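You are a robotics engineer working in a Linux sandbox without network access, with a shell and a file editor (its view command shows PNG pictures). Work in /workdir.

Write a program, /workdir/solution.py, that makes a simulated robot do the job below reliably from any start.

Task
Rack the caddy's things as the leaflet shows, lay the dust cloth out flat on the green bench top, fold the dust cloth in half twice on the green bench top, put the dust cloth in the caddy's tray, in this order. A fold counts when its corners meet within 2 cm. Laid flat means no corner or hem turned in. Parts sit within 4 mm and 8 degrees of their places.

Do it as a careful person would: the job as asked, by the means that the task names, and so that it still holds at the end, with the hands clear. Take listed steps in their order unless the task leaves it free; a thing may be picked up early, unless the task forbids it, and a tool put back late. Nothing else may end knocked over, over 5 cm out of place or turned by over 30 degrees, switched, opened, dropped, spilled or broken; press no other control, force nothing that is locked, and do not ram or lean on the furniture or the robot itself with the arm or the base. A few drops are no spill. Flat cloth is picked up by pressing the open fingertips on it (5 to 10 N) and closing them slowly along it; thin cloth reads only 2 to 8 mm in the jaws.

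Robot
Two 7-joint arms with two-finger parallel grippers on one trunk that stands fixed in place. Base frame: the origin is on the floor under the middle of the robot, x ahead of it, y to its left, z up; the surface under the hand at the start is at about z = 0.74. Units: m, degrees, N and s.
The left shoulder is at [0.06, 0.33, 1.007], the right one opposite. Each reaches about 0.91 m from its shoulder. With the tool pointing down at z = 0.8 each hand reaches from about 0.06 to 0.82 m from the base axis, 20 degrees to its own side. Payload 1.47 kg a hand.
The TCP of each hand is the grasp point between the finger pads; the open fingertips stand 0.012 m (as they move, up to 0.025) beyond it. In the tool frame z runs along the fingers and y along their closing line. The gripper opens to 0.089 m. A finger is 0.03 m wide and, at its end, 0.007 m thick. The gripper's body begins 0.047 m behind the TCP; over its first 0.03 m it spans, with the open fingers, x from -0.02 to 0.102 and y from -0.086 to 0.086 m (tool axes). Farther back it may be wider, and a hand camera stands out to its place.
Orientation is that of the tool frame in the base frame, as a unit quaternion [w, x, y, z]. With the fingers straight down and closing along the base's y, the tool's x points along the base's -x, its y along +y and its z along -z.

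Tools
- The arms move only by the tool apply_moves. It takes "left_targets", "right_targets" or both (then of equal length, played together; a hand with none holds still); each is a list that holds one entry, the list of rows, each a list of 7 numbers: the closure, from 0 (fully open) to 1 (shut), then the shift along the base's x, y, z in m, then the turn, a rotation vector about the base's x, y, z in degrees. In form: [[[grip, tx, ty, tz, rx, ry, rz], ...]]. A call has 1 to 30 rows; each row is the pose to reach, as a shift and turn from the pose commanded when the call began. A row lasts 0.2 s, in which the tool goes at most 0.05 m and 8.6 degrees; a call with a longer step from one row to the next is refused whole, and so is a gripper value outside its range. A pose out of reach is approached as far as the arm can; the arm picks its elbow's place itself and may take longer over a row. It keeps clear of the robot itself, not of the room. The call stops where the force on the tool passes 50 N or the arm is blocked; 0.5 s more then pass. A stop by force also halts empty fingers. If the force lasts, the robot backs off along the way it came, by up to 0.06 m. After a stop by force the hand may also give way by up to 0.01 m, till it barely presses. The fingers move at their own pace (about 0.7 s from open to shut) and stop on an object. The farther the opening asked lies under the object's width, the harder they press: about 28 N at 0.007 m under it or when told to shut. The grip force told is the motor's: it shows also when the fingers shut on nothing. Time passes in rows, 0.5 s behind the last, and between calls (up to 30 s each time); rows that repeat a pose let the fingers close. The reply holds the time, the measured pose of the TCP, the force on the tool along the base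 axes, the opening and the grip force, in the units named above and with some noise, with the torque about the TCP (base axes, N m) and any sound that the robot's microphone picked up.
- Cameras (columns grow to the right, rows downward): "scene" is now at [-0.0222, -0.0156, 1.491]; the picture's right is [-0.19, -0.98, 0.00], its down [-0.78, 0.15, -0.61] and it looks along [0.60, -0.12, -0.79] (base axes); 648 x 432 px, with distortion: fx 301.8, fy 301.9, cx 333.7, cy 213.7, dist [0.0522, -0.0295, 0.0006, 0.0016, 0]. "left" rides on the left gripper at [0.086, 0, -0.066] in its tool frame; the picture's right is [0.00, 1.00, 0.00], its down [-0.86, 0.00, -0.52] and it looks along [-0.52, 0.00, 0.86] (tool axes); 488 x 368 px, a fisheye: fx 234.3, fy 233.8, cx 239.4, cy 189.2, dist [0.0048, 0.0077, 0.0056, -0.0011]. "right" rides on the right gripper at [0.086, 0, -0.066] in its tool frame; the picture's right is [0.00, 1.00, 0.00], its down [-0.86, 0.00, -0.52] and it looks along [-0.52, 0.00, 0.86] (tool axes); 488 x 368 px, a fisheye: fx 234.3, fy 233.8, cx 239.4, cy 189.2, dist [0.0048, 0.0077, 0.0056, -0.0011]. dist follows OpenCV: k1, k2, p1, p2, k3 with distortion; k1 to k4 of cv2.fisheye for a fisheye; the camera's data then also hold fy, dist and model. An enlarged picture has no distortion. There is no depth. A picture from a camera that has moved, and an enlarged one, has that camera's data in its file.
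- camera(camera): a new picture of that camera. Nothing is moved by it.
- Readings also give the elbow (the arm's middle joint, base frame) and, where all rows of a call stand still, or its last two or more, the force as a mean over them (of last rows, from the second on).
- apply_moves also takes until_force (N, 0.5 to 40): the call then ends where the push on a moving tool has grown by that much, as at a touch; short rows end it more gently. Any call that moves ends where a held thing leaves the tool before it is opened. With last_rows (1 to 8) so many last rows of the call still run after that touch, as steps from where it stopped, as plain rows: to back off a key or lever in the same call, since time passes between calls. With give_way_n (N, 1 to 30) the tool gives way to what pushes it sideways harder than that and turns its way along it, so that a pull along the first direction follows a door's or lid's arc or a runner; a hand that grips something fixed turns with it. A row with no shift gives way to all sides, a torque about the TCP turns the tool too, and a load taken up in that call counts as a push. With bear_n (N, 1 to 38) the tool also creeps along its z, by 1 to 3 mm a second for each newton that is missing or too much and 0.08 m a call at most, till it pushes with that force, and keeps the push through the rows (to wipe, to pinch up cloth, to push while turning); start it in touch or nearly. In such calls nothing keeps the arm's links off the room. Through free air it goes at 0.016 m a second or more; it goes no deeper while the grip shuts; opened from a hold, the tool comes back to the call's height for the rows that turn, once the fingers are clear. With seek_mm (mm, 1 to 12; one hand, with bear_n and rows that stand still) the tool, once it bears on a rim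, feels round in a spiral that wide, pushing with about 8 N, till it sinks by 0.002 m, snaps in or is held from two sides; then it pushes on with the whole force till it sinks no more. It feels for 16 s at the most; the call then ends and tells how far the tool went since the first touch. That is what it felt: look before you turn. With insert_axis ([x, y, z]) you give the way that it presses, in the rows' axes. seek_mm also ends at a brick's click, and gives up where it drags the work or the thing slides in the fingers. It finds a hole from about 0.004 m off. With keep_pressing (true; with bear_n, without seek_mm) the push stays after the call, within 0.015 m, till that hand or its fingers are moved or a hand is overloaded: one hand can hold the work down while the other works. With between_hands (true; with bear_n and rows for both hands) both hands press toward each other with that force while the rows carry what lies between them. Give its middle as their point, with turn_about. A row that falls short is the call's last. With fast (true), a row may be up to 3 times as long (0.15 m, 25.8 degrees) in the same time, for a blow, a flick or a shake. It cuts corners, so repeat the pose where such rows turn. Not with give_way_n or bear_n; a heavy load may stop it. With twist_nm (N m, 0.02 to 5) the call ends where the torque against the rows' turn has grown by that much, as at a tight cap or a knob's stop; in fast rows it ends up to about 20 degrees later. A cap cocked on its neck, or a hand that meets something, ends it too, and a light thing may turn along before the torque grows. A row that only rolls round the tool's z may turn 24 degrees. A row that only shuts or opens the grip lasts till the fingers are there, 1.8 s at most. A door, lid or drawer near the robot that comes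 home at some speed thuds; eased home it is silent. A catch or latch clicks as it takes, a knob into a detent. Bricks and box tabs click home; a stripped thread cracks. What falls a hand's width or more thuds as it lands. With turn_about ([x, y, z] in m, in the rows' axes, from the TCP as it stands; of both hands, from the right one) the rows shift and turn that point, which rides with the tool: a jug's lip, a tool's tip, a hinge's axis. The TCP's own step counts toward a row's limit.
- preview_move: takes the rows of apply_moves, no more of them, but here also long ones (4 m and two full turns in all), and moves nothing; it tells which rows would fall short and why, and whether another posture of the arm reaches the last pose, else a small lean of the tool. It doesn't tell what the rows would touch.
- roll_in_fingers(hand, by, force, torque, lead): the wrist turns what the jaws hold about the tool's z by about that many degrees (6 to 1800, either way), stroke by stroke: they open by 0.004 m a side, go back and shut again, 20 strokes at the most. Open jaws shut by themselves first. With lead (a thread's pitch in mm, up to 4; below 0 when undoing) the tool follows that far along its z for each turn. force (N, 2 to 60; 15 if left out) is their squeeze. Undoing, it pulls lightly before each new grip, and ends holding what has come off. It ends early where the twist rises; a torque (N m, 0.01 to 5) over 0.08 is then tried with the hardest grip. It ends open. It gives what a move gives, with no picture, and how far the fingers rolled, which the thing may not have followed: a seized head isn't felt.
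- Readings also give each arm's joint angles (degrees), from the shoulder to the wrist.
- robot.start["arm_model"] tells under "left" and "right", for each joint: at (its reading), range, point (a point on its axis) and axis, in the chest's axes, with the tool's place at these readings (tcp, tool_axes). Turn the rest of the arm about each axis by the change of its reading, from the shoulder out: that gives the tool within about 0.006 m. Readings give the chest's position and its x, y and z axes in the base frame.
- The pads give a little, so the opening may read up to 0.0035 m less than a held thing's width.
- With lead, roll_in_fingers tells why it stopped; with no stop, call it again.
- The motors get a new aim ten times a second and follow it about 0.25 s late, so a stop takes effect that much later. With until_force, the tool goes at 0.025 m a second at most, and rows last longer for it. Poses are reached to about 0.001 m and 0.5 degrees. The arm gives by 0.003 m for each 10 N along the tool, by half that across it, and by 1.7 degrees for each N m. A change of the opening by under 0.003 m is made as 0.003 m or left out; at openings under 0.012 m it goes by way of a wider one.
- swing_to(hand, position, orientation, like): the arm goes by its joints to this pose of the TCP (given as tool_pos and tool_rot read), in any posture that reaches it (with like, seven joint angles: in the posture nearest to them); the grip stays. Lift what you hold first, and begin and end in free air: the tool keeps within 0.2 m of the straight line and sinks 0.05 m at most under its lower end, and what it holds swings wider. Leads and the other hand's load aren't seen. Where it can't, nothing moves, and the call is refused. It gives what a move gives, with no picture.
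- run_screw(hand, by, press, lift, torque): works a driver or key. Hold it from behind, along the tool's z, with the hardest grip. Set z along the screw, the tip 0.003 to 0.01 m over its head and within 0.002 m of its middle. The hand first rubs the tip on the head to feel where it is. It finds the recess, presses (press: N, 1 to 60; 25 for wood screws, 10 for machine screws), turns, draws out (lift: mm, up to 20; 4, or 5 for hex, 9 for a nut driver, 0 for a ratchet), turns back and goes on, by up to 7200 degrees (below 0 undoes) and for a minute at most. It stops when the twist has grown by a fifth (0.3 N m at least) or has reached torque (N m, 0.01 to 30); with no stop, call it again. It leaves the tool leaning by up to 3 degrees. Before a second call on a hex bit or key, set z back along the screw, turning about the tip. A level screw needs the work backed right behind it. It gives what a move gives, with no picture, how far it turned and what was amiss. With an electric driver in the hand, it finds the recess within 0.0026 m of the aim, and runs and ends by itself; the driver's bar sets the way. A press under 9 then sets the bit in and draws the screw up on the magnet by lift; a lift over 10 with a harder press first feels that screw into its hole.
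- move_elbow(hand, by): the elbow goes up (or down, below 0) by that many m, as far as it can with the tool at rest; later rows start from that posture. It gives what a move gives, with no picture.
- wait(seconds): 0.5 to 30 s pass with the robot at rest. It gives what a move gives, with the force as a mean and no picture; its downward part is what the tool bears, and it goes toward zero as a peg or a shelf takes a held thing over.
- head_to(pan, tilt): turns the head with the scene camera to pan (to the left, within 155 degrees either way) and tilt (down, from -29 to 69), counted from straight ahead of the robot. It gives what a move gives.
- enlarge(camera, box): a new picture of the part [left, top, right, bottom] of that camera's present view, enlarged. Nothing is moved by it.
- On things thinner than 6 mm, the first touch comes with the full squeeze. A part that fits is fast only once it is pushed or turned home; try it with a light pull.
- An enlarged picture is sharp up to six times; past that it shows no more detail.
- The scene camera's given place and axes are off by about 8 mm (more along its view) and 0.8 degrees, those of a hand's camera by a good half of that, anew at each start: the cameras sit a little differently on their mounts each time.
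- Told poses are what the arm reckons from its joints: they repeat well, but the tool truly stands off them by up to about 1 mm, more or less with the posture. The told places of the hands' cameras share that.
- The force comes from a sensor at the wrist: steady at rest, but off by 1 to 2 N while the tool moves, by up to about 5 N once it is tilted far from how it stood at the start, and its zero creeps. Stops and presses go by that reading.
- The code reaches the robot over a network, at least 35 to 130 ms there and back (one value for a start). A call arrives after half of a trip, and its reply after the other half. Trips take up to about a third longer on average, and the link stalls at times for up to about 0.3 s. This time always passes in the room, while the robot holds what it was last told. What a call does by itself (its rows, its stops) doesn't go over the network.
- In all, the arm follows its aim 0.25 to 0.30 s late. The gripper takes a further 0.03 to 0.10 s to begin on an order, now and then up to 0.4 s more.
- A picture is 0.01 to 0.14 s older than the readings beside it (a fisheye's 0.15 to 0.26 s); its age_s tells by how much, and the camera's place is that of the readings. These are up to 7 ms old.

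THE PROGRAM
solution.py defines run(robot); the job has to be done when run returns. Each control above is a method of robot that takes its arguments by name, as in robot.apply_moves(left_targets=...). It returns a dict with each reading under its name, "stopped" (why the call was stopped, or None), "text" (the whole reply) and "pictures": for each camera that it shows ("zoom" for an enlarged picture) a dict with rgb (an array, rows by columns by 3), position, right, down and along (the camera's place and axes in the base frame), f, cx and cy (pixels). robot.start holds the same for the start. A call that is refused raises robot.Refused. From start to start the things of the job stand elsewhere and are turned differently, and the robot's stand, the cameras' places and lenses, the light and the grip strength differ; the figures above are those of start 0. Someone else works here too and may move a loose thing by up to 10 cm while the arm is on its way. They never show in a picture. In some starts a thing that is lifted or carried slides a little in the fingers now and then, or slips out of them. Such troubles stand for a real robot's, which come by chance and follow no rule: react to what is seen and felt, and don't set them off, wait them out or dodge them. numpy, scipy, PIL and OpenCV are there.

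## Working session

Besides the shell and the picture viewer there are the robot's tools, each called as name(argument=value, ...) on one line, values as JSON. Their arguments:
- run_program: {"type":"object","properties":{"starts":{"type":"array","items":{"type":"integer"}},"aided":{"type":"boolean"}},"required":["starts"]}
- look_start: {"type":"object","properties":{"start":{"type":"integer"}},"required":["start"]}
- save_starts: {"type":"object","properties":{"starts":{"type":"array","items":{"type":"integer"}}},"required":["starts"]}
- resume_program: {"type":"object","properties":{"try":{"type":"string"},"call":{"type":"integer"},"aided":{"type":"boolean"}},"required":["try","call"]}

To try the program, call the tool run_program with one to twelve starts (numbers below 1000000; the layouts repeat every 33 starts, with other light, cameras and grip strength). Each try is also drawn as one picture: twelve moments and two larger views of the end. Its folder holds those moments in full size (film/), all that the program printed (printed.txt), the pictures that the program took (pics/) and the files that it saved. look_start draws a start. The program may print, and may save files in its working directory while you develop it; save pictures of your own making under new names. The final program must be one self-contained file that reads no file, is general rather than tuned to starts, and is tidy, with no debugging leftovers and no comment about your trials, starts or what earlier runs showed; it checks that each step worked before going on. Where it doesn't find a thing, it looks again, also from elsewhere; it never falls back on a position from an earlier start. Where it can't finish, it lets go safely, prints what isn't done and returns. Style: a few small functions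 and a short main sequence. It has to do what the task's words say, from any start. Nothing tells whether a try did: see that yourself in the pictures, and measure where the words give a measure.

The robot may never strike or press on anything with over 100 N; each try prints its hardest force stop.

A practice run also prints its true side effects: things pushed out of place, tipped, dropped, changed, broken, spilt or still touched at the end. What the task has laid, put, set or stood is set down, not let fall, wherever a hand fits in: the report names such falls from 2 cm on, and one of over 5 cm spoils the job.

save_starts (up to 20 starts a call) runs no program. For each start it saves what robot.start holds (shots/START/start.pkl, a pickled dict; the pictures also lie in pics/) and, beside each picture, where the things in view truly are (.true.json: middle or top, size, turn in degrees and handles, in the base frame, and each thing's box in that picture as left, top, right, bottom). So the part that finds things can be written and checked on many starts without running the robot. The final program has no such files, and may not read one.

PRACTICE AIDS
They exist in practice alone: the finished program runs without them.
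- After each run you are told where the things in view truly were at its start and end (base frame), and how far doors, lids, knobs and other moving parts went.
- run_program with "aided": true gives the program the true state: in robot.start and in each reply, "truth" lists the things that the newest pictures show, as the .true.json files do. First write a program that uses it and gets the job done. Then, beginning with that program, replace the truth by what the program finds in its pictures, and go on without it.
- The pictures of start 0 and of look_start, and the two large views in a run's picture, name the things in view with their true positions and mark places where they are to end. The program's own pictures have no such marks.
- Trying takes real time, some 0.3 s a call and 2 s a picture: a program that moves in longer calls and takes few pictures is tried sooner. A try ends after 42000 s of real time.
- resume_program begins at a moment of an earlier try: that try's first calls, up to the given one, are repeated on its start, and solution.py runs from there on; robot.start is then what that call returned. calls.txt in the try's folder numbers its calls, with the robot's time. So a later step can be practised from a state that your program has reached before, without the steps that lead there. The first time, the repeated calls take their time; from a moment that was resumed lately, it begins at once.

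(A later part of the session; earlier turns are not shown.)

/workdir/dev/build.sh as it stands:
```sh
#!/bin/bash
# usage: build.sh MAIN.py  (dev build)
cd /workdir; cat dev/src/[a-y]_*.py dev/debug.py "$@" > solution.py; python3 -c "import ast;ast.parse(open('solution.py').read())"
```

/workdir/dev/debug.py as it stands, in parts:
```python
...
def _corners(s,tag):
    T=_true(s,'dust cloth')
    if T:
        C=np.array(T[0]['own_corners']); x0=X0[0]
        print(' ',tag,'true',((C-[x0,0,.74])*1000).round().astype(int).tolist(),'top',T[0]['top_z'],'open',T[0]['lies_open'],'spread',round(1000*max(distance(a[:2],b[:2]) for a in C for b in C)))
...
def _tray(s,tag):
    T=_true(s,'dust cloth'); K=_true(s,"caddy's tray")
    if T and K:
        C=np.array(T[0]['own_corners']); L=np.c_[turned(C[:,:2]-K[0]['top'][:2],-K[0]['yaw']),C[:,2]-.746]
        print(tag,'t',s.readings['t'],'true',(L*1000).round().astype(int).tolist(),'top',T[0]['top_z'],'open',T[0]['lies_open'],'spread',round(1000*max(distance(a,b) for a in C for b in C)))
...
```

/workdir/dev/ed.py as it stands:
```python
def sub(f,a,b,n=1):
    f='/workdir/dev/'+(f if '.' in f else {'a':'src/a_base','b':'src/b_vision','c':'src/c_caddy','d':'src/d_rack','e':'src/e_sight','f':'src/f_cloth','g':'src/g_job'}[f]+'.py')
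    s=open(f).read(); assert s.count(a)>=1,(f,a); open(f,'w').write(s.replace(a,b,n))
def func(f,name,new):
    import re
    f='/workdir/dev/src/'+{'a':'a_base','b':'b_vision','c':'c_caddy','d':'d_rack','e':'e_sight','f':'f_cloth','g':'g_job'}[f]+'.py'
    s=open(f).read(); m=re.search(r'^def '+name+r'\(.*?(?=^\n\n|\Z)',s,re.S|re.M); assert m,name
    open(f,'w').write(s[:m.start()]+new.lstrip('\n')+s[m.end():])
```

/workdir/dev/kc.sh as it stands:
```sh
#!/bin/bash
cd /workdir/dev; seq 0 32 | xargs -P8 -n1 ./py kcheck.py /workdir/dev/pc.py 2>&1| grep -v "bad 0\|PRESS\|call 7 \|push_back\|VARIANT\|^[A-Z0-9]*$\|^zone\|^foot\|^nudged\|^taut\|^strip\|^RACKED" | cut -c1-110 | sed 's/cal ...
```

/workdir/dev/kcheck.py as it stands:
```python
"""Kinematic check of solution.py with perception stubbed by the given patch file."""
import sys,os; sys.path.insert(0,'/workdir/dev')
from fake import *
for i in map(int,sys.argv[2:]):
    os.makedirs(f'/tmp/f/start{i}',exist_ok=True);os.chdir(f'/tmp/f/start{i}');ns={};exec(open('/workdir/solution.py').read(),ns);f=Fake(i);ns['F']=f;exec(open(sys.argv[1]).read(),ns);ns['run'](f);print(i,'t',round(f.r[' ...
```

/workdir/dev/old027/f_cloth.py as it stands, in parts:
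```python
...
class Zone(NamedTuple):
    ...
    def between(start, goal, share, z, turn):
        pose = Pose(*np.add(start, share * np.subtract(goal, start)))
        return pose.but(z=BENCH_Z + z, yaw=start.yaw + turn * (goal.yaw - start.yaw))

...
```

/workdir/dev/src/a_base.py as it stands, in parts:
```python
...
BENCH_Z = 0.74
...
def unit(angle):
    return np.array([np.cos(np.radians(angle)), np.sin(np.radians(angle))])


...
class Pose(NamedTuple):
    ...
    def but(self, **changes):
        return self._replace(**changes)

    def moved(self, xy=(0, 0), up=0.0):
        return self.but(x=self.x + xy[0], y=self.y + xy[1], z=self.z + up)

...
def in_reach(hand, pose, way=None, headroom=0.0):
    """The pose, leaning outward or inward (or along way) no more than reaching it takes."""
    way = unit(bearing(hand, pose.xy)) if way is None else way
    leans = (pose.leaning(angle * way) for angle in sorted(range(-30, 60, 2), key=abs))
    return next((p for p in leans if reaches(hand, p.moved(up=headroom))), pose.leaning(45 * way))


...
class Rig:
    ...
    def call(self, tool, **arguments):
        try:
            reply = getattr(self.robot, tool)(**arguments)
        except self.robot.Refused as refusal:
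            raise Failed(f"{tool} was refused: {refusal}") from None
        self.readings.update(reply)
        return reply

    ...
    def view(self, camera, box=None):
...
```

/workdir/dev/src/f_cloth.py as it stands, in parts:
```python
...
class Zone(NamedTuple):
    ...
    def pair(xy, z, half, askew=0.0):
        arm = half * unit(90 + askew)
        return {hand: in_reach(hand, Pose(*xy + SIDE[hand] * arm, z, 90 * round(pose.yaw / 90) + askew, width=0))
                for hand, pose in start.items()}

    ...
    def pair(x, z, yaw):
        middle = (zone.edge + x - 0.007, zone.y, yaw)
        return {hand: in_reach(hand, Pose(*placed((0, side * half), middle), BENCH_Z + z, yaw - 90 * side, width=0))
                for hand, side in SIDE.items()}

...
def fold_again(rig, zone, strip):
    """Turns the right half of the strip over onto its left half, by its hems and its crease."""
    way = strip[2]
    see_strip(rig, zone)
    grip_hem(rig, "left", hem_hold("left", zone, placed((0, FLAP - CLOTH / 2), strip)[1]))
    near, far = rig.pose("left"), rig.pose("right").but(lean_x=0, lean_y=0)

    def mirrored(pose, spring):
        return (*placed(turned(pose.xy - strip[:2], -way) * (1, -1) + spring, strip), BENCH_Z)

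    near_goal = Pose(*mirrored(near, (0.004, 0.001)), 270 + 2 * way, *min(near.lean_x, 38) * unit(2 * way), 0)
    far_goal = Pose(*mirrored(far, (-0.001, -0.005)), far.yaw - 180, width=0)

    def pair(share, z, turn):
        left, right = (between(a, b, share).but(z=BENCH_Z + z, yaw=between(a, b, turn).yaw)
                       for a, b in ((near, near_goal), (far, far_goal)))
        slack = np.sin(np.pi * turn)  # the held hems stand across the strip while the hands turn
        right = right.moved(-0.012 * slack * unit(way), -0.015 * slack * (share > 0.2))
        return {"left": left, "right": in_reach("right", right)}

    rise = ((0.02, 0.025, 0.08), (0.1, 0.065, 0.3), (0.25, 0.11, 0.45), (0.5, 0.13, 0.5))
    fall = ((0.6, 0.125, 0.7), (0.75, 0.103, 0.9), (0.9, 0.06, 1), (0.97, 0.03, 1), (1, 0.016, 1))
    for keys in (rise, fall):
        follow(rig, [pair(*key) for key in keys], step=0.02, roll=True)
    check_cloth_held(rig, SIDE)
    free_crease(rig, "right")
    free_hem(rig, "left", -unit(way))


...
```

View /tmp/a.png

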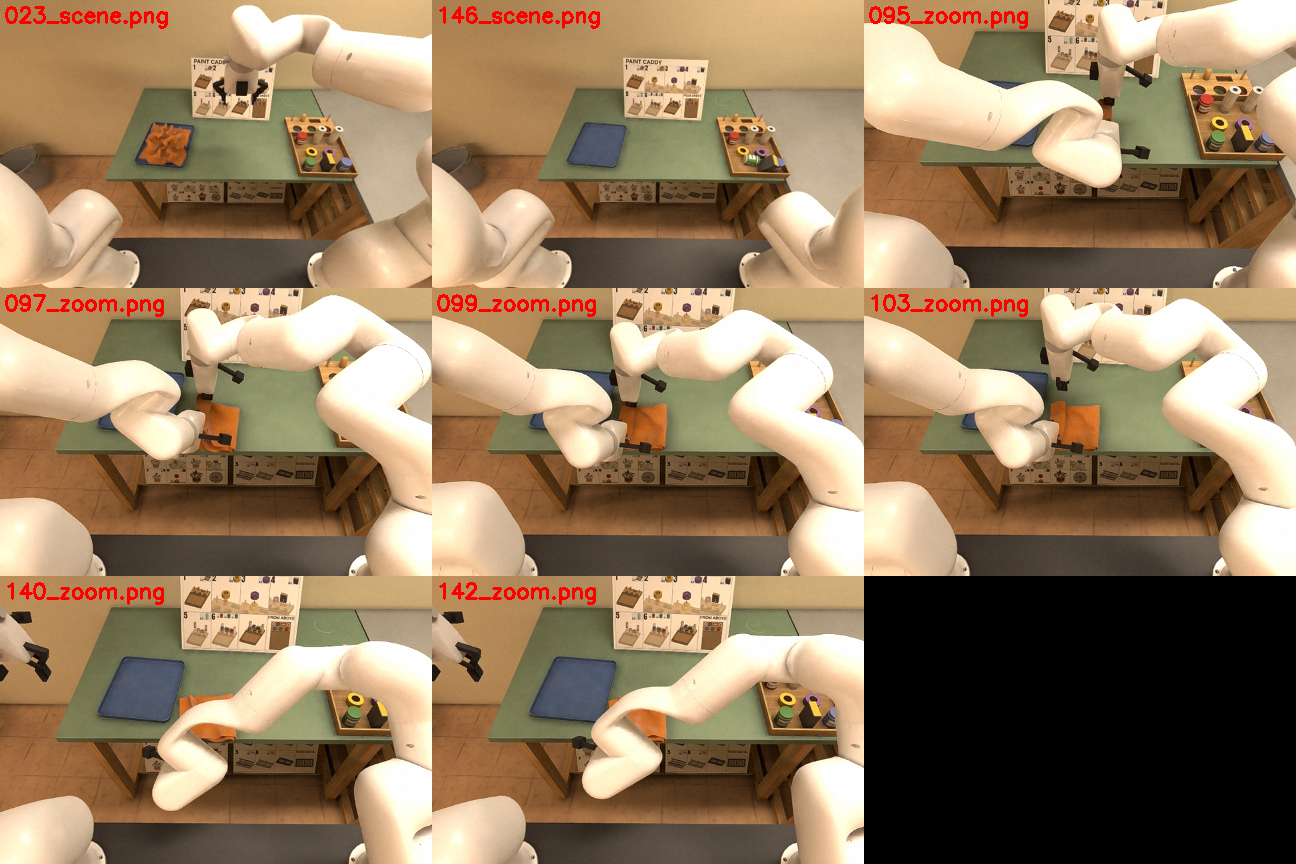

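```bash
cd /workdir; ls dev/m_04*; dev/py sa.py 044,045 -a; dev/py sa.py 045 -v | head -12; cat dev/m_045.py | cut -c1-180
```

```text
dev/m_044.py
dev/m_045.py
dev/m_048.py
dev/m_049.py
variant None 22 spread F 13.9 H 15.8
  F      y [9.5 5.2 8.9] sd [1.6 5.8 4.9] x [2.5 3.8 5.2] sd [1.1 5.5 5.4]
  P      y [9.7 6.2 9.9] sd [1.7 6.1 5.1] x [2.3 3.1 3.2] sd [0.8 5.4 5.2] dy [0.1 1.  1. ] sd [0.5 2.3 1.3]
  grip2  y [ 9.6  7.7 10.5] sd [1.7 7.3 5.6] x [1.4 2.4 2.1] sd [1.9 4.2 4.4] dy [-0.1  1.5  0.6] sd [0.8 2.2 1.6]
  lifted y [ 9.7  7.9 10.6] sd [1.4 7.2 5.8] x [-0.6  1.5  3.1] sd [1.1 1.4 2. ] dy [0.1 0.1 0.1] sd [0.9 0.7 0.7]
  laid   y [ 9.9  7.9 10.2] sd [2.1 7.2 5.5] x [-2.9  1.2  2.7] sd [3.6 1.2 1.7] dy [ 0.2  0.  -0.5] sd [1.6 0.8 0.9]
  I      y [10.1  8.5 11.7] sd [2.  6.6 6.4] x [-0.6  2.7  3.2] sd [1.3 5.4 5.1] dy [0.3 0.6 1.5] sd [1.4 2.1 2.4]
045/529 C F 3,8 8,0 1,8 | P 3,8 7,2 0,9 | I -1,8 6,4 2,9 =11 10
045/536 C F 3,8 3,7 8,10 | P 3,9 3,8 7,12 | I 1,9 3,9 4,12 =13 14
045/541 C F 3,7 3,1 0,8 | P 2,7 2,1 -2,8 | I 1,8 1,5 1,10 =9 11
045/546 C F 5,13 21,27 7,17 | P 4,14 18,29 4,18 | I 0,12 14,33 6,19 =34 36
045/551 C F 3,9 -8,-2 -5,-1 | P 2,9 -8,-2 -6,-2 | I -1,7 -6,0 -5,-2 =16 12
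045/557 C F 2,10 6,5 3,10 | P 2,10 6,5 2,9 | I -1,11 3,6 1,10 =11 11
045/532 D F 2,8 8,6 5,10 | P 3,8 7,6 4,10 | I -1,9 5,11 2,15 =11 15
045/537 D F 4,11 6,-1 6,9 | P 4,11 5,1 4,11 | I 0,10 5,5 6,16 =14 18
045/542 D F 2,10 -1,10 1,8 | P 2,10 -2,11 -1,9 | I 2,11 -2,12 4,13 =10 14
045/548 D F 2,9 35,18 40,22 | P 1,10 32,25 35,30 | I -1,9 38,23 56,22 =46 58
045/554 D F 2,12 1,8 8,6 | P 2,12 4,16 8,10 | I -2,11 1,18 4,11 =12 18
045/559 D F 2,10 3,-2 3,8 | P 2,10 3,-2 3,8 | I 0,11 5,2 6,11 =12 13

def look(rig,tag):
    rig.call('enlarge',camera='scene',box=[100,100,548,400]); _corners(rig,'K '+tag)
_gh=grip_hem
def grip_hem(rig,hand,hold):
    _corners(rig,'K pushed' if hand=='right' else 'K strip')
    _gh(rig,hand,hold); look(rig,'grip2' if hand=='right' else 'grip')
_fh=free_hem
def free_hem(rig,*a): rig.view('left'); _corners(rig,'K s1'); _fh(rig,*a); rig.view('left'); _corners(rig,'K free')
_cc=check_cloth_held
def check_cloth_held(rig,hands):
    who=sys._getframe(1).f_code.co_name
    if who=='lay_packet': rig.view('right'); _tray(rig,'K laid')
    if who=='lift_packet': look(rig,'lifted')
    _cc(rig,hands)
STARTS=[528+k for k in (1,4,8,9,13,14,18,20,23,26,29,31)]
K=STARTS.index(START) if START in STARTS else 0
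VARIANT='CD'[K%2]
_fc=free_crease
def free_crease(rig,hand):
    if hand=='left' and VARIANT=='C': return _fc(rig,hand)
    opened=with_width(rig.pose(hand),0.04,-AWAY)
    rig.move({hand:[with_width(rig.pose(hand),w,-AWAY) for w in (0.013,0.026,0.04)]},rest=1)
    if hand=='right': rig.view('left'); _corners(rig,'K opened')
    rig.move({hand:in_reach(hand,opened.moved(up=0.06))},step=0.012)
```

```bash
cd /workdir/dev; ls ../runs | grep ^047 | tr '\n' ' '; cat > l.py <<'E'
from ed import *
sub('f','''mirrored(near, (0.004, 0.001))''','''mirrored(near, (0.003, -0.003))''')
sub('f','''mirrored(far, (-0.001, -0.005))''','''mirrored(far, (-0.002, -0.009))''')
s=open('src/f_cloth.py').read()
a=s.index('    def pair(share, z, turn):'); b=s.index('    for keys in (rise, fall):')
s=s[:a]+'''    def pair(share, turn, *heights):
        left, right = (between(a, b, share).but(z=BENCH_Z + z, yaw=between(a, b, turn).yaw)
                       for a, b, z in zip((near, far), (near_goal, far_goal), heights))
        slack = 0.012 * np.sin(np.pi * turn)  # the held hems stand across the strip while the hands turn
        return {"left": left, "right": in_reach("right", right.moved(-slack * unit(way)))}

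    rise = ((0.02, 0.1, 0.025, 0.025), (0.1, 0.35, 0.065, 0.065), (0.25, 0.6, 0.11, 0.095), (0.5, 0.85, 0.13, 0.115))
    fall = ((0.6, 0.95, 0.126, 0.111), (0.75, 1, 0.108, 0.093), (0.9, 1, 0.072, 0.06), (0.97, 1, 0.048, 0.038),
            (1, 1, 0.034, 0.026), (1, 1, 0.016, 0.016))
'''+s[b:]
open('src/f_cloth.py','w').write(s)
E
python3 l.py; cat debug.py | cut -c1-200
```

```text
047_start1024 047_start1026 047_start1029 047_start1030 047_start1033 047_start1035 047_start1038 047_start1040 047_start1042 047_start1045 047_start1048 047_start1051 

import os,sys
np.set_printoptions(suppress=True,precision=4,linewidth=200)
START=int('0'+''.join(c for c in os.getcwd().split('start')[-1].split('_')[0] if c.isdigit()))
X0=[0]; SCORES=[]
def note(*a): print(*[round(float(x),4) if isinstance(x,(float,np.floating)) else x for x in a])
def _log(s,tag='',hands=('right',)):
    r=s.readings; print(f"{tag} t={r['t']}",*[f"{h[0]}:{np.round(s.pose(h)[:3],4).tolist()} {np.round(s.pose(h)[3:6]).tolist()} F{r[h+'_contact_force']} T{r[h+'_torque']} w{r[h+'_gripper_width']} g{r[
def _true(s,n): return [t for t in s.readings.get('truth',[]) if t['name']==n]
def _items(s): return [t for t in s.readings.get('truth',[]) if any(w in t['name'] for w in('pot','tape','sleeve','sponge')) and 'goal' not in t['name']]
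def _audit(s,sv):
    print('survey t',s.readings['t'],'racked',len(sv.racked),'loose',len(sv.loose),sv.frame)
    T=_true(s,"caddy's tray")
    if T:
        f=np.r_[T[0]['top'][:2],T[0]['yaw']]; print('  cerr',((sv.frame-f)[:2]*1000).round(1),round(wrap(sv.frame[2]-f[2]),1),'items',' '.join(f"{t['name'][:2]}{tuple(int(round(x)) for x in turned(t['
        for th,sp in sv.loose.items():
            c=[t for t in _items(s) if all(w in t['name'] for w in th.name.split())]
            e=min([distance(t['centre'][:2],sp[:2]) for t in c],default=9)
            if e>0.006: print('NOTE WRONG',th.name,round(e,4))
def _corners(s,tag):
    T=_true(s,'dust cloth')
    if T:
        C=np.array(T[0]['own_corners']); x0=X0[0]
        print(' ',tag,'true',((C-[x0,0,.74])*1000).round().astype(int).tolist(),'top',T[0]['top_z'],'open',T[0]['lies_open'],'spread',round(1000*max(distance(a[:2],b[:2]) for a in C for b in C)))
def _seen(s,o):
    print('seen t',s.readings['t'],'c',((o.centre-[X0[0],0])*1000).round(),'size',(o.size*1000).round(),'yaw',round(o.yaw,1),'area',round(o.area/CLOTH**2,3),'dent',round(o.dent()*1000)); _corners(s,''
def _tray(s,tag):
    T=_true(s,'dust cloth'); K=_true(s,"caddy's tray")
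    if T and K:
        C=np.array(T[0]['own_corners']); L=np.c_[turned(C[:,:2]-K[0]['top'][:2],-K[0]['yaw']),C[:,2]-.746]
        print(tag,'t',s.readings['t'],'true',(L*1000).round().astype(int).tolist(),'top',T[0]['top_z'],'open',T[0]['lies_open'],'spread',round(1000*max(distance(a,b) for a in C for b in C)))
def after(name,owner=None):
    def deco(hook):
        old=getattr(owner,name) if owner else globals()[name]
        def wrapped(*a,**k):
            try: r=old(*a,**k)
            except Failed as e:
                if not hasattr(e,'told'): e.told=1; print('FAILED in',name,e)
                raise
            hook(r,*a,**k); return r
        setattr(owner,name,wrapped) if owner else globals().__setitem__(name,wrapped)
    return deco
RIG=[0]
@after('__init__',Rig)
def _(r,s,robot):
    RIG[0]=s
    if '/runs/' in os.getcwd(): sys.stdout=open('log.txt','w',buffering=1)
    note('VARIANT',globals().get('VARIANT',0)); T=_true(s,'green bench top'); X0[0]=T[0]['top'][0]-.32 if T else 0
@after('call',Rig)
def _(r,s,tool,**k):
    if r.get('stopped') and 'as much as' not in r['stopped']: print('STOPPED',r['stopped'][:120])
@after('move',Rig)
def _(r,s,paths,*a,**k):
    if not k.get('until_force') and not k.get('bear_n'):
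        for h,p in paths.items():
            p=Pose(*np.atleast_2d(p)[-1]); q=s.pose(h); e=distance(p[:3],q[:3]); t=np.degrees((p.rotation*q.rotation.inv()).magnitude())
            if e>0.008 or t>2: print('SHORT',h,sys._getframe(2).f_code.co_name,np.round(p,3),round(e,3),round(t),s.readings[h+'_joint angles'])
@after('__init__',Survey)
def _(r,sv,*a): _audit(RIG[0],sv)
@after('calibrate')
def _(r,s,g): note('mount',s.mounts['right']*1000)
@after('take')
def _(r,s,thing,sv): _log(s,f'take {thing.name} {r}')
@after('insert')
def _(r,s,thing,seat): _log(s,'insert ok' if r else 'PUT BACK' if s.holds('right',thing.width) else 'LOST')
@after('rack_things')
def _(r,s,sv,e): note('RACKED',s.readings['t'])
@after('clear_zone')
def _(r,s,sv,e): note('zone',*r[0],'true',X0[0])
@after('nearest_obstacle')
def _(r,v,z): note('nudged' if r[0]<=z.edge+CLOTH+.017 else 'foot',r-[X0[0],0])
@after('pinch')
def _(r,s,holds,gap): _log(s,'pinched',holds)
@after('hang_and_lay')
def _(r,s,z): note('taut')
@after('see_cloth')
def _(r,s,z): _seen(s,r)
@after('spread_cloth')
def _(r,s,z): note('FLAT')
@after('see_strip')
def _(r,s,z): note('strip',np.r_[r.centre-[X0[0],0],r.yaw],'size',(r.size*1000).round(),'corners',*(((r.corner(NEAR,k)-[X0[0],0])*1000).round() for k in (1,-1))); _corners(s,'peek')
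@after('grip_hem')
def _(r,s,hand,hold): _log(s,'hem',[hand])
@after('see_packet')
def _(r,s,z): _seen(s,r)
@after('fold_twice')
def _(r,s,z,o): note('FOLD2')
@after('draw_to_edge')
def _(r,s,z): note('PUSHED')
@after('stow_packet')
def _(r,s,z,sv): _tray(s,'INTRAY')
@after('set_down')
def _(r,s): note('NOTE set down')
_run=run
def run(robot):
    _run(robot); s=RIG[0]; s.view('scene'); _tray(s,'HOME')
def peek(s,xy,r,z=0.76):
    if not hasattr(s,'head'): s.head=s.view('scene')
    X=np.r_[xy,z]; u,v=s.head.pixels(X); k=302*r/distance(X,s.head.position)
    s.call('enlarge',camera='scene',box=[int(max(0,u-1.5*k)),int(max(0,v-k)),int(min(648,u+1.5*k)),int(min(432,v+k))]); _corners(s,'peek')

def closeup(s,xy,r):
    u,v=s.view('right').pixels(np.r_[xy,.745]); u=np.clip(u,r,488-r); v=np.clip(v,r,368-r)
    with suppress(Failed): s.call('enlarge',camera='right',box=[int(u-r),int(v-r),int(u+r),int(v+r)])
@after('fold_twice')
def _(r,s,z,o): closeup(s,r.centre,70)
@after('stow_packet')
def _(r,s,z,sv): closeup(s,r.frame[:2],80)
```

```bash
cd /workdir; cat > dev/m_050.py <<'E'

VARIANT='f'
def look(rig,tag):
    rig.call('enlarge',camera='scene',box=[100,100,548,400]); _corners(rig,'K '+tag)
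_gh=grip_hem
def grip_hem(rig,hand,hold):
    _gh(rig,hand,hold)
    if hand=='right': look(rig,'grip2')
_cc=check_cloth_held
def check_cloth_held(rig,hands):
    who=sys._getframe(1).f_code.co_name
    if who=='fold_again': rig.view('left'); _corners(rig,'K s1')
    if who=='lay_packet': rig.view('right'); _tray(rig,'K laid')
    _cc(rig,hands)
E
dev/build.sh dev/m_050.py; K=0 timeout 550 dev/kc.sh | tail -12 | cut -c1-200
```

```text
      4 -
      2 UNREACHABLE  right [0.818 0.1   0.752] 0.01 [ 48. 109. -95.  27.  -2.  20.  19.]
      1 UNREACHABLE  right [0.818 0.1   0.752] 0.01 [ 48. 108. -94.  27.  -4.  20.  20.]
      1 UNREACHABLE  left [0.255 0.11  0.821] 0.003 [ 30. -31.  27. 179. -32.   9. -18.]
      1 ARMS CLOSE  0.13 ['grip_hem', 'swing', 'swing_to']
      1 ARMS CLOSE  0.129 ['grip_hem', 'swing', 'swing_to']
      1 ARMS CLOSE  0.122 ['grip_hem', 'swing', 'swing_to']
      1 ARMS CLOSE  0.122 ['fold_again', 'grip_hem', 'grip_hem']
      1    in free_hem fold_again 3
```

run_program(starts=[1038,1048,1057,1059,1062,1064,1067,1069,1073,1076,1082,1086], aided=true)

```text
start 1038: the program ran to its end; ended at 523 s after 286 calls; force stops 0; side effects: none; picture: runs/050_start1038/film.png
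truly, at the start (base frame, m): blue tester pot middle [0.752, -0.393, 0.774], turned -179.0 degrees; green tester pot middle [0.754, -0.539, 0.774], turned -179.0 degrees; red tester pot middle [0.608, -0.541, 0.774], turned -179.0 degrees; roller sleeve middle [0.607, -0.468, 0.796], turned 91.0 degrees; roller sleeve middle [0.606, -0.395, 0.796], turned 91.0 degrees; yellow edging tape middle [0.681, -0.507, 0.758], turned 91.0 degrees; purple edging tape middle [0.68, -0.427, 0.758], turned 91.0 degrees; sanding sponge middle [0.753, -0.466, 0.783], turned 1.0 degrees; dust cloth middle [0.623, 0.201, 0.757], its own corners [[0.721, 0.323, 0.745], [0.512, 0.29, 0.745], [0.511, 0.086, 0.755], [0.737, 0.114, 0.745]], 43% lying open; green bench top top [0.771, -0.12, 0.74], turned -90.0 degrees; caddy's tray top [0.68, -0.467, 0.746], turned 91.0 degrees; cloth tray middle [0.623, 0.199, 0.748], turned -82.0 degrees
truly, at the end (base frame, m): blue tester pot middle [0.522, -0.538, 0.774], turned -94.0 degrees; green tester pot middle [0.523, -0.466, 0.774], turned -99.0 degrees; red tester pot middle [0.525, -0.395, 0.774], turned -140.0 degrees; roller sleeve middle [0.469, -0.376, 0.816], turned 87.0 degrees; roller sleeve middle [0.466, -0.555, 0.816], turned 86.0 degrees; yellow edging tape middle [0.466, -0.501, 0.778], turned 66.0 degrees; purple edging tape middle [0.466, -0.501, 0.802], turned 81.0 degrees; sanding sponge middle [0.467, -0.437, 0.783], turned -91.0 degrees; dust cloth middle [0.681, -0.466, 0.756], its own corners [[0.753, -0.391, 0.747], [0.745, -0.39, 0.748], [0.741, -0.384, 0.75], [0.748, -0.391, 0.752]], 22% lying open; green bench top top [0.771, -0.12, 0.74], turned -90.0 degrees; caddy's tray top [0.671, -0.468, 0.746], turned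 89.0 degrees

start 1048: the program ran to its end; ended at 691 s after 356 calls; force stops 0; side effects: none; picture: runs/050_start1048/film.png
truly, at the start (base frame, m): blue tester pot middle [0.608, -0.199, 0.774], turned -99.0 degrees; green tester pot middle [0.752, -0.222, 0.774], turned -99.0 degrees; red tester pot middle [0.73, -0.366, 0.774], turned -99.0 degrees; roller sleeve middle [0.657, -0.355, 0.796], turned 171.0 degrees; roller sleeve middle [0.585, -0.343, 0.796], turned 171.0 degrees; yellow edging tape middle [0.709, -0.289, 0.758], turned 171.0 degrees; purple edging tape middle [0.629, -0.276, 0.758], turned 171.0 degrees; sanding sponge middle [0.68, -0.211, 0.783], turned 81.0 degrees; dust cloth middle [0.714, 0.412, 0.757], its own corners [[0.841, 0.504, 0.745], [0.631, 0.527, 0.745], [0.577, 0.331, 0.755], [0.802, 0.298, 0.745]], 43% lying open; green bench top top [0.821, 0.03, 0.74], turned -90.0 degrees; caddy's tray top [0.669, -0.283, 0.746], turned 171.0 degrees
truly, at the end (base frame, m): blue tester pot middle [0.716, -0.443, 0.774], turned -9.0 degrees; green tester pot middle [0.645, -0.432, 0.774], turned -14.0 degrees; red tester pot middle [0.575, -0.421, 0.774], turned -51.0 degrees; roller sleeve middle [0.549, -0.473, 0.816], turned 175.0 degrees; roller sleeve middle [0.726, -0.5, 0.816], turned 174.0 degrees; yellow edging tape middle [0.672, -0.493, 0.778], turned 142.0 degrees; purple edging tape middle [0.672, -0.493, 0.802], turned 161.0 degrees; sanding sponge middle [0.609, -0.484, 0.783], turned 171.0 degrees; dust cloth middle [0.669, -0.264, 0.755], its own corners [[0.593, -0.195, 0.747], [0.594, -0.201, 0.75], [0.602, -0.189, 0.747], [0.612, -0.185, 0.749]], 24% lying open; green bench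 top top [0.821, 0.03, 0.74], turned -90.0 degrees; caddy's tray top [0.669, -0.286, 0.746], turned 171.0 degrees

start 1057: the program ran to its end; ended at 477 s after 250 calls; force stops 0; side effects: none; picture: runs/050_start1057/film.png
truly, at the start (base frame, m): blue tester pot middle [0.573, -0.278, 0.774], turned -121.0 degrees; green tester pot middle [0.699, -0.352, 0.774], turned -121.0 degrees; red tester pot middle [0.625, -0.478, 0.774], turned -121.0 degrees; roller sleeve middle [0.562, -0.441, 0.796], turned 149.0 degrees; roller sleeve middle [0.499, -0.403, 0.796], turned 149.0 degrees; yellow edging tape middle [0.634, -0.398, 0.758], turned 149.0 degrees; purple edging tape middle [0.565, -0.357, 0.758], turned 149.0 degrees; sanding sponge middle [0.636, -0.315, 0.783], turned 59.0 degrees; dust cloth middle [0.593, 0.341, 0.757], its own corners [[0.716, 0.437, 0.745], [0.506, 0.453, 0.745], [0.458, 0.255, 0.755], [0.684, 0.23, 0.745]], 42% lying open; green bench top top [0.721, 0.03, 0.74], turned -90.0 degrees; caddy's tray top [0.599, -0.378, 0.746], turned 149.0 degrees; cloth tray middle [0.593, 0.339, 0.748], turned -96.0 degrees; paint caddy middle [0.57, -0.427, 0.775], turned 149.0 degrees
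truly, at the end (base frame, m): blue tester pot middle [0.588, -0.543, 0.774], turned -31.0 degrees; green tester pot middle [0.526, -0.506, 0.774], turned -24.0 degrees; red tester pot middle [0.465, -0.469, 0.774], turned -76.0 degrees; roller sleeve middle [0.419, -0.508, 0.816], turned 148.0 degrees; roller sleeve middle [0.574, -0.599, 0.816], turned 149.0 degrees; yellow edging tape middle [0.529, -0.572, 0.778], turned 122.0 degrees; purple edging tape middle [0.528, -0.572, 0.802], turned 144.0 degrees; sanding sponge middle [0.471, -0.539, 0.783], turned -30.0 degrees; dust cloth middle [0.604, -0.374, 0.751], its own corners [[0.571, -0.266, 0.747], [0.566, -0.274, 0.748], [0.561, -0.268, 0.75], [0.568, -0.272, 0.752]], 27% lying open; green bench top top [0.721, 0.03, 0.74], turned -90.0 degrees; caddy's tray top [0.6, -0.378, 0.746], turned 150.0 degrees

start 1059: the program ran to its end; ended at 484 s after 264 calls; force stops 0; side effects: none; picture: runs/050_start1059/film.png
truly, at the start (base frame, m): blue tester pot middle [0.771, -0.338, 0.774], turned 156.0 degrees; green tester pot middle [0.711, -0.471, 0.774], turned 156.0 degrees; red tester pot middle [0.578, -0.412, 0.774], turned 156.0 degrees; roller sleeve middle [0.608, -0.345, 0.796], turned 66.0 degrees; roller sleeve middle [0.637, -0.279, 0.796], turned 66.0 degrees; yellow edging tape middle [0.658, -0.412, 0.758], turned 66.0 degrees; purple edging tape middle [0.691, -0.338, 0.758], turned 66.0 degrees; sanding sponge middle [0.741, -0.404, 0.783], turned -24.0 degrees; dust cloth middle [0.586, 0.356, 0.757], its own corners [[0.717, 0.442, 0.745], [0.509, 0.475, 0.745], [0.445, 0.281, 0.755], [0.668, 0.238, 0.745]], 43% lying open; green bench top top [0.721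, 0.08, 0.74], turned -90.0 degrees; caddy's tray top [0.674, -0.375, 0.746], turned 66.0 degrees; cloth tray middle [0.586, 0.354, 0.748], turned -100.0 degrees
truly, at the end (base frame, m): blue tester pot middle [0.513, -0.385, 0.774], turned 65.0 degrees; green tester pot middle [0.541, -0.319, 0.774], turned 75.0 degrees; red tester pot middle [0.569, -0.252, 0.774], turned 60.0 degrees; roller sleeve middle [0.455, -0.379, 0.816], turned 70.0 degrees; roller sleeve middle [0.525, -0.213, 0.816], turned 65.0 degrees; yellow edging tape middle [0.475, -0.33, 0.778], turned 116.0 degrees; purple edging tape middle [0.475, -0.329, 0.802], turned 86.0 degrees; sanding sponge middle [0.502, -0.268, 0.783], turned 67.0 degrees; dust cloth middle [0.695, -0.379, 0.756], its own corners [[0.786, -0.326, 0.747], [0.772, -0.322, 0.749], [0.775, -0.319, 0.75], [0.782, -0.327, 0.753]], 23% lying open; green bench top top [0.721, 0.08, 0.74], turned -90.0 degrees; caddy's tray top [0.677, -0.375, 0.746], turned 67.0 degrees

start 1062: the program ran to its end; ended at 742 s after 347 calls; force stops 0; side effects: none; picture: runs/050_start1062/film.png
truly, at the start (base frame, m): blue tester pot middle [0.44, -0.435, 0.774], turned -36.0 degrees; green tester pot middle [0.525, -0.317, 0.774], turned -36.0 degrees; red tester pot middle [0.644, -0.402, 0.774], turned -36.0 degrees; roller sleeve middle [0.601, -0.461, 0.796], turned -126.0 degrees; roller sleeve middle [0.558, -0.521, 0.796], turned -126.0 degrees; yellow edging tape middle [0.565, -0.386, 0.758], turned -126.0 degrees; purple edging tape middle [0.518, -0.451, 0.758], turned -126.0 degrees; sanding sponge middle [0.482, -0.376, 0.783], turned 144.0 degrees; dust cloth middle [0.551,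 0.362, 0.757], its own corners [[0.678, 0.452, 0.745], [0.469, 0.478, 0.745], [0.412, 0.283, 0.755], [0.636, 0.247, 0.745]], 43% lying open; green bench top top [0.671, -0.02, 0.74], turned -90.0 degrees; caddy's tray top [0.542, -0.419, 0.746], turned -126.0 degrees; leaflet middle [0.83, -0.012, 0.873], turned -91.0 degrees; cloth tray middle [0.551, 0.36, 0.748], turned -98.0 degrees
truly, at the end (base frame, m): blue tester pot middle [0.7, -0.444, 0.774], turned 145.0 degrees; green tester pot middle [0.656, -0.503, 0.774], turned 135.0 degrees; red tester pot middle [0.615, -0.561, 0.774], turned 165.0 degrees; roller sleeve middle [0.756, -0.462, 0.816], turned -124.0 degrees; roller sleeve middle [0.651, -0.609, 0.816], turned -124.0 degrees; yellow edging tape middle [0.724, -0.507, 0.778], turned -154.0 degrees; purple edging tape middle [0.724, -0.508, 0.802], turned -135.0 degrees; sanding sponge middle [0.684, -0.561, 0.783], turned 54.0 degrees; dust cloth middle [0.542, -0.413, 0.753], its own corners [[0.514, -0.311, 0.747], [0.508, -0.322, 0.749], [0.513, -0.301, 0.747], [0.516, -0.304, 0.75]], 26% lying open; green bench top top [0.671, -0.02, 0.74], turned -90.0 degrees; caddy's tray top [0.539, -0.417, 0.746], turned -126.0 degrees

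start 1064: the program ran to its end; ended at 491 s after 256 calls; force stops 0; side effects: none; picture: runs/050_start1064/film.png
truly, at the start (base frame, m): blue tester pot middle [0.546, -0.115, 0.774], turned -100.0 degrees; green tester pot middle [0.69, -0.14, 0.774], turned -100.0 degrees; red tester pot middle [0.665, -0.284, 0.774], turned -100.0 degrees; roller sleeve middle [0.593, -0.272, 0.796], turned 170.0 degrees; roller sleeve middle [0.521, -0.259, 0.796], turned 170.0 degrees; yellow edging tape middle [0.645, -0.206, 0.758], turned 170.0 degrees; purple edging tape middle [0.566, -0.193, 0.758], turned 170.0 degrees; sanding sponge middle [0.618, -0.128, 0.783], turned 80.0 degrees; dust cloth middle [0.656, 0.343, 0.757], its own corners [[0.741, 0.474, 0.745], [0.537, 0.421, 0.745], [0.556, 0.218, 0.755], [0.778, 0.268, 0.745]], 42% lying open; green bench top top [0.771, -0.02, 0.74], turned -90.0 degrees; caddy's tray top [0.606, -0.2, 0.746], turned 170.0 degrees; paint caddy middle [0.596, -0.256, 0.775], turned 170.0 degrees
truly, at the end (base frame, m): blue tester pot middle [0.657, -0.361, 0.774], turned -9.0 degrees; green tester pot middle [0.588, -0.35, 0.774], turned -15.0 degrees; red tester pot middle [0.517, -0.339, 0.774], turned -51.0 degrees; roller sleeve middle [0.49, -0.391, 0.816], turned 173.0 degrees; roller sleeve middle [0.666, -0.419, 0.816], turned 172.0 degrees; yellow edging tape middle [0.613, -0.412, 0.778], turned 145.0 degrees; purple edging tape middle [0.612, -0.411, 0.802], turned 168.0 degrees; sanding sponge middle [0.55, -0.402, 0.783], turned 171.0 degrees; dust cloth middle [0.607, -0.193, 0.754], its own corners [[0.535, -0.11, 0.747], [0.534, -0.12, 0.749], [0.535, -0.117, 0.75],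 [0.54, -0.113, 0.753]], 25% lying open; green bench top top [0.771, -0.02, 0.74], turned -90.0 degrees; caddy's tray top [0.61, -0.204, 0.746], turned 171.0 degrees

start 1067: the program ran to its end; ended at 511 s after 261 calls; force stops 0; side effects: none; picture: runs/050_start1067/film.png
truly, at the start (base frame, m): blue tester pot middle [0.413, -0.173, 0.774], turned -38.0 degrees; green tester pot middle [0.502, -0.058, 0.774], turned -38.0 degrees; red tester pot middle [0.617, -0.147, 0.774], turned -38.0 degrees; roller sleeve middle [0.573, -0.205, 0.796], turned -128.0 degrees; roller sleeve middle [0.528, -0.262, 0.796], turned -128.0 degrees; yellow edging tape middle [0.539, -0.128, 0.758], turned -128.0 degrees; purple edging tape middle [0.49, -0.192, 0.758], turned -128.0 degrees; sanding sponge middle [0.457, -0.116, 0.783], turned 142.0 degrees; dust cloth middle [0.618, 0.216, 0.757], its own corners [[0.719, 0.336, 0.745], [0.51, 0.308, 0.745], [0.504, 0.105, 0.755], [0.731, 0.127, 0.745]], 42% lying open; green bench top top [0.671, -0.02, 0.74], turned -90.0 degrees; caddy's tray top [0.515, -0.16, 0.746], turned -128.0 degrees; paint caddy middle [0.56, -0.195, 0.775], turned -128.0 degrees; cloth tray middle [0.619, 0.214, 0.748], turned -84.0 degrees
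truly, at the end (base frame, m): blue tester pot middle [0.68, -0.203, 0.774], turned 51.0 degrees; green tester pot middle [0.636, -0.26, 0.774], turned 40.0 degrees; red tester pot middle [0.591, -0.317, 0.774], turned 2.0 degrees; roller sleeve middle [0.624, -0.365, 0.816], turned -128.0 degrees; roller sleeve middle [0.734, -0.222, 0.816], turned -126.0 degrees; yellow edging tape middle [0.701, -0.266, 0.778], turned -154.0 degrees; purple edging tape middle [0.701, -0.265, 0.802], turned -134.0 degrees; sanding sponge middle [0.66, -0.317, 0.783], turned -128.0 degrees; dust cloth middle [0.521, -0.157, 0.753], its own corners [[0.489, -0.049, 0.747], [0.488, -0.055, 0.749], [0.5, -0.047, 0.747], [0.515, -0.054, 0.753]], 26% lying open; green bench top top [0.671, -0.02, 0.74], turned -90.0 degrees; caddy's tray top [0.519, -0.168, 0.746], turned -128.0 degrees

start 1069: the program ran to its end; ended at 497 s after 264 calls; force stops 0; side effects: none; picture: runs/050_start1069/film.png
truly, at the start (base frame, m): blue tester pot middle [0.576, -0.315, 0.774], turned -71.0 degrees; green tester pot middle [0.714, -0.267, 0.774], turned -71.0 degrees; red tester pot middle [0.762, -0.405, 0.774], turned -71.0 degrees; roller sleeve middle [0.693, -0.429, 0.796], turned -161.0 degrees; roller sleeve middle [0.624, -0.453, 0.796], turned -161.0 degrees; yellow edging tape middle [0.707, -0.347, 0.758], turned -161.0 degrees; purple edging tape middle [0.631, -0.373, 0.758], turned -161.0 degrees; sanding sponge middle [0.645, -0.291, 0.783], turned 109.0 degrees; dust cloth middle [0.717, 0.252, 0.757], its own corners [[0.839, 0.35, 0.745], [0.629, 0.364, 0.745], [0.583, 0.165, 0.755], [0.81, 0.142, 0.745]], 43% lying open; green bench top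 top [0.821, -0.02, 0.74], turned -90.0 degrees; caddy's tray top [0.669, -0.36, 0.746], turned -161.0 degrees
truly, at the end (base frame, m): blue tester pot middle [0.782, -0.485, 0.774], turned 12.0 degrees; green tester pot middle [0.713, -0.508, 0.774], turned -1.0 degrees; red tester pot middle [0.645, -0.528, 0.774], turned -26.0 degrees; roller sleeve middle [0.817, -0.532, 0.816], turned -165.0 degrees; roller sleeve middle [0.646, -0.587, 0.816], turned -162.0 degrees; yellow edging tape middle [0.765, -0.55, 0.778], turned 166.0 degrees; purple edging tape middle [0.765, -0.55, 0.802], turned -178.0 degrees; sanding sponge middle [0.702, -0.571, 0.783], turned 18.0 degrees; dust cloth middle [0.677, -0.364, 0.754], its own corners [[0.719, -0.258, 0.747], [0.713, -0.266, 0.749], [0.713, -0.269, 0.75], [0.723, -0.276, 0.753]], 24% lying open; green bench top top [0.821, -0.02, 0.74], turned -90.0 degrees; caddy's tray top [0.667, -0.367, 0.746], turned -162.0 degrees

start 1073: the program ran to its end; ended at 513 s after 277 calls; force stops 0; side effects: none; picture: runs/050_start1073/film.png
truly, at the start (base frame, m): blue tester pot middle [0.702, -0.507, 0.774], turned 85.0 degrees; green tester pot middle [0.557, -0.494, 0.774], turned 85.0 degrees; red tester pot middle [0.57, -0.348, 0.774], turned 85.0 degrees; roller sleeve middle [0.643, -0.355, 0.796], turned -5.0 degrees; roller sleeve middle [0.715, -0.361, 0.796], turned -5.0 degrees; yellow edging tape middle [0.596, -0.424, 0.758], turned -5.0 degrees; purple edging tape middle [0.676, -0.431, 0.758], turned -5.0 degrees; sanding sponge middle [0.63, -0.5, 0.783], turned -95.0 degrees; dust cloth middle [0.727, 0.344, 0.757], its own corners [[0.842, 0.449, 0.745], [0.631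, 0.448, 0.745], [0.6, 0.247, 0.755], [0.827, 0.24, 0.745]], 43% lying open; green bench top top [0.821, -0.02, 0.74], turned -90.0 degrees; caddy's tray top [0.636, -0.428, 0.746], turned -5.0 degrees; paint caddy middle [0.641, -0.371, 0.775], turned -5.0 degrees
truly, at the end (base frame, m): blue tester pot middle [0.578, -0.277, 0.774], turned -5.0 degrees; green tester pot middle [0.651, -0.284, 0.774], turned 9.0 degrees; red tester pot middle [0.721, -0.29, 0.774], turned 65.0 degrees; roller sleeve middle [0.565, -0.219, 0.816], turned -29.0 degrees; roller sleeve middle [0.744, -0.235, 0.816], turned -10.0 degrees; yellow edging tape middle [0.62, -0.224, 0.778], turned 35.0 degrees; purple edging tape middle [0.62, -0.224, 0.802], turned 12.0 degrees; sanding sponge middle [0.684, -0.229, 0.783], turned 175.0 degrees; dust cloth middle [0.634, -0.419, 0.755], its own corners [[0.56, -0.344, 0.747], [0.561, -0.353, 0.75], [0.564, -0.343, 0.747], [0.571, -0.337, 0.749]], 25% lying open; green bench top top [0.821, -0.02, 0.74], turned -90.0 degrees; caddy's tray top [0.637, -0.429, 0.746], turned -5.0 degrees

start 1076: the program ran to its end; ended at 622 s after 326 calls; force stops 0; side effects: none; picture: runs/050_start1076/film.png
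truly, at the start (base frame, m): blue tester pot middle [0.787, -0.318, 0.774], turned 178.0 degrees; green tester pot middle [0.781, -0.463, 0.774], turned 178.0 degrees; red tester pot middle [0.636, -0.458, 0.774], turned 178.0 degrees; roller sleeve middle [0.638, -0.385, 0.796], turned 88.0 degrees; roller sleeve middle [0.641, -0.312, 0.796], turned 88.0 degrees; yellow edging tape middle [0.71, -0.428, 0.758], turned 88.0 degrees; purple edging tape middle [0.713, -0.348, 0.758], turned 88.0 degrees; sanding sponge middle [0.784, -0.39, 0.783], turned -2.0 degrees; dust cloth middle [0.533, 0.374, 0.757], its own corners [[0.66, 0.465, 0.745], [0.451, 0.49, 0.745], [0.394, 0.294, 0.755], [0.619, 0.26, 0.745]], 43% lying open; green bench top top [0.671, 0.03, 0.74], turned -90.0 degrees; caddy's tray top [0.711, -0.388, 0.746], turned 88.0 degrees; leaflet middle [0.797, 0.143, 0.873], turned -91.0 degrees; cloth tray middle [0.533, 0.372, 0.748], turned -98.0 degrees
truly, at the end (base frame, m): blue tester pot middle [0.558, -0.463, 0.774], turned -88.0 degrees; green tester pot middle [0.557, -0.392, 0.774], turned -95.0 degrees; red tester pot middle [0.555, -0.32, 0.774], turned -91.0 degrees; roller sleeve middle [0.499, -0.302, 0.816], turned 95.0 degrees; roller sleeve middle [0.503, -0.481, 0.816], turned 90.0 degrees; yellow edging tape middle [0.502, -0.427, 0.778], turned 61.0 degrees; purple edging tape middle [0.502, -0.428, 0.802], turned 82.0 degrees; sanding sponge middle [0.499, -0.363, 0.783], turned 91.0 degrees; dust cloth middle [0.724, -0.387, 0.756], its own corners [[0.789, -0.298, 0.747], [0.778, -0.303, 0.749], [0.786, -0.303, 0.75], [0.79, -0.31, 0.753]], 23% lying open; green bench top top [0.671, 0.03, 0.74], turned -90.0 degrees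; caddy's tray top [0.705, -0.388, 0.746], turned 91.0 degrees

start 1082: the program ran to its end; ended at 573 s after 298 calls; force stops 0; side effects: none; picture: runs/050_start1082/film.png
truly, at the start (base frame, m): blue tester pot middle [0.507, -0.251, 0.774], turned 4.0 degrees; green tester pot middle [0.496, -0.105, 0.774], turned 4.0 degrees; red tester pot middle [0.642, -0.095, 0.774], turned 4.0 degrees; roller sleeve middle [0.647, -0.168, 0.796], turned -86.0 degrees; roller sleeve middle [0.652, -0.24, 0.796], turned -86.0 degrees; yellow edging tape middle [0.571, -0.133, 0.758], turned -86.0 degrees; purple edging tape middle [0.577, -0.213, 0.758], turned -86.0 degrees; sanding sponge middle [0.501, -0.178, 0.783], turned -176.0 degrees; dust cloth middle [0.643, 0.312, 0.757], its own corners [[0.699, 0.457, 0.745], [0.51, 0.363, 0.745], [0.571, 0.168, 0.755], [0.778, 0.263, 0.745]], 43% lying open; green bench top top [0.721, 0.03, 0.74], turned -90.0 degrees; caddy's tray top [0.574, -0.173, 0.746], turned -86.0 degrees; cloth tray middle [0.644, 0.31, 0.748], turned -65.0 degrees; paint caddy middle [0.631, -0.169, 0.775], turned -86.0 degrees
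truly, at the end (base frame, m): blue tester pot middle [0.708, -0.092, 0.774], turned 94.0 degrees; green tester pot middle [0.716, -0.163, 0.774], turned 89.0 degrees; red tester pot middle [0.72, -0.235, 0.774], turned 89.0 degrees; roller sleeve middle [0.777, -0.248, 0.816], turned -83.0 degrees; roller sleeve middle [0.764, -0.069, 0.816], turned -83.0 degrees; yellow edging tape middle [0.769, -0.123, 0.778], turned -113.0 degrees; purple edging tape middle [0.768, -0.123, 0.802], turned -97.0 degrees; sanding sponge middle [0.775, -0.189, 0.783], turned -86.0 degrees; dust cloth middle [0.57, -0.168, 0.753], its own corners [[0.486, -0.096, 0.747], [0.485, -0.107, 0.749], [0.483, -0.093, 0.748], [0.484, -0.1, 0.751]], 25% lying open; green bench top top [0.721, 0.03, 0.74], turned -90.0 degrees; caddy's tray top [0.568, -0.173, 0.746], turned -86.0 degrees

start 1086: the program ran to its end; ended at 538 s after 295 calls; force stops 0; side effects: none; picture: runs/050_start1086/film.png
truly, at the start (base frame, m): blue tester pot middle [0.819, -0.494, 0.774], turned 131.0 degrees; green tester pot middle [0.709, -0.59, 0.774], turned 131.0 degrees; red tester pot middle [0.613, -0.48, 0.774], turned 131.0 degrees; roller sleeve middle [0.667, -0.432, 0.796], turned 41.0 degrees; roller sleeve middle [0.722, -0.384, 0.796], turned 41.0 degrees; yellow edging tape middle [0.685, -0.513, 0.758], turned 41.0 degrees; purple edging tape middle [0.746, -0.46, 0.758], turned 41.0 degrees; sanding sponge middle [0.764, -0.542, 0.783], turned -49.0 degrees; dust cloth middle [0.573, 0.283, 0.757], its own corners [[0.652, 0.417, 0.745], [0.451, 0.356, 0.745], [0.479, 0.154, 0.755], [0.698, 0.213, 0.745]], 43% lying open; green bench top top [0.671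, 0.03, 0.74], turned -90.0 degrees; caddy's tray top [0.716, -0.487, 0.746], turned 41.0 degrees; cloth tray middle [0.574, 0.281, 0.748], turned -74.0 degrees
truly, at the end (base frame, m): blue tester pot middle [0.557, -0.427, 0.774], turned 50.0 degrees; green tester pot middle [0.61, -0.378, 0.774], turned 59.0 degrees; red tester pot middle [0.663, -0.329, 0.774], turned 101.0 degrees; roller sleeve middle [0.507, -0.398, 0.816], turned 44.0 degrees; roller sleeve middle [0.639, -0.276, 0.816], turned 46.0 degrees; yellow edging tape middle [0.545, -0.361, 0.778], turned 97.0 degrees; purple edging tape middle [0.545, -0.361, 0.802], turned 67.0 degrees; sanding sponge middle [0.593, -0.316, 0.783], turned 43.0 degrees; dust cloth middle [0.706, -0.48, 0.753], its own corners [[0.594, -0.486, 0.747], [0.603, -0.494, 0.749], [0.593, -0.482, 0.747], [0.6, -0.481, 0.752]], 25% lying open; green bench top top [0.671, 0.03, 0.74], turned -90.0 degrees; caddy's tray top [0.711, -0.486, 0.746], turned 43.0 degrees
```

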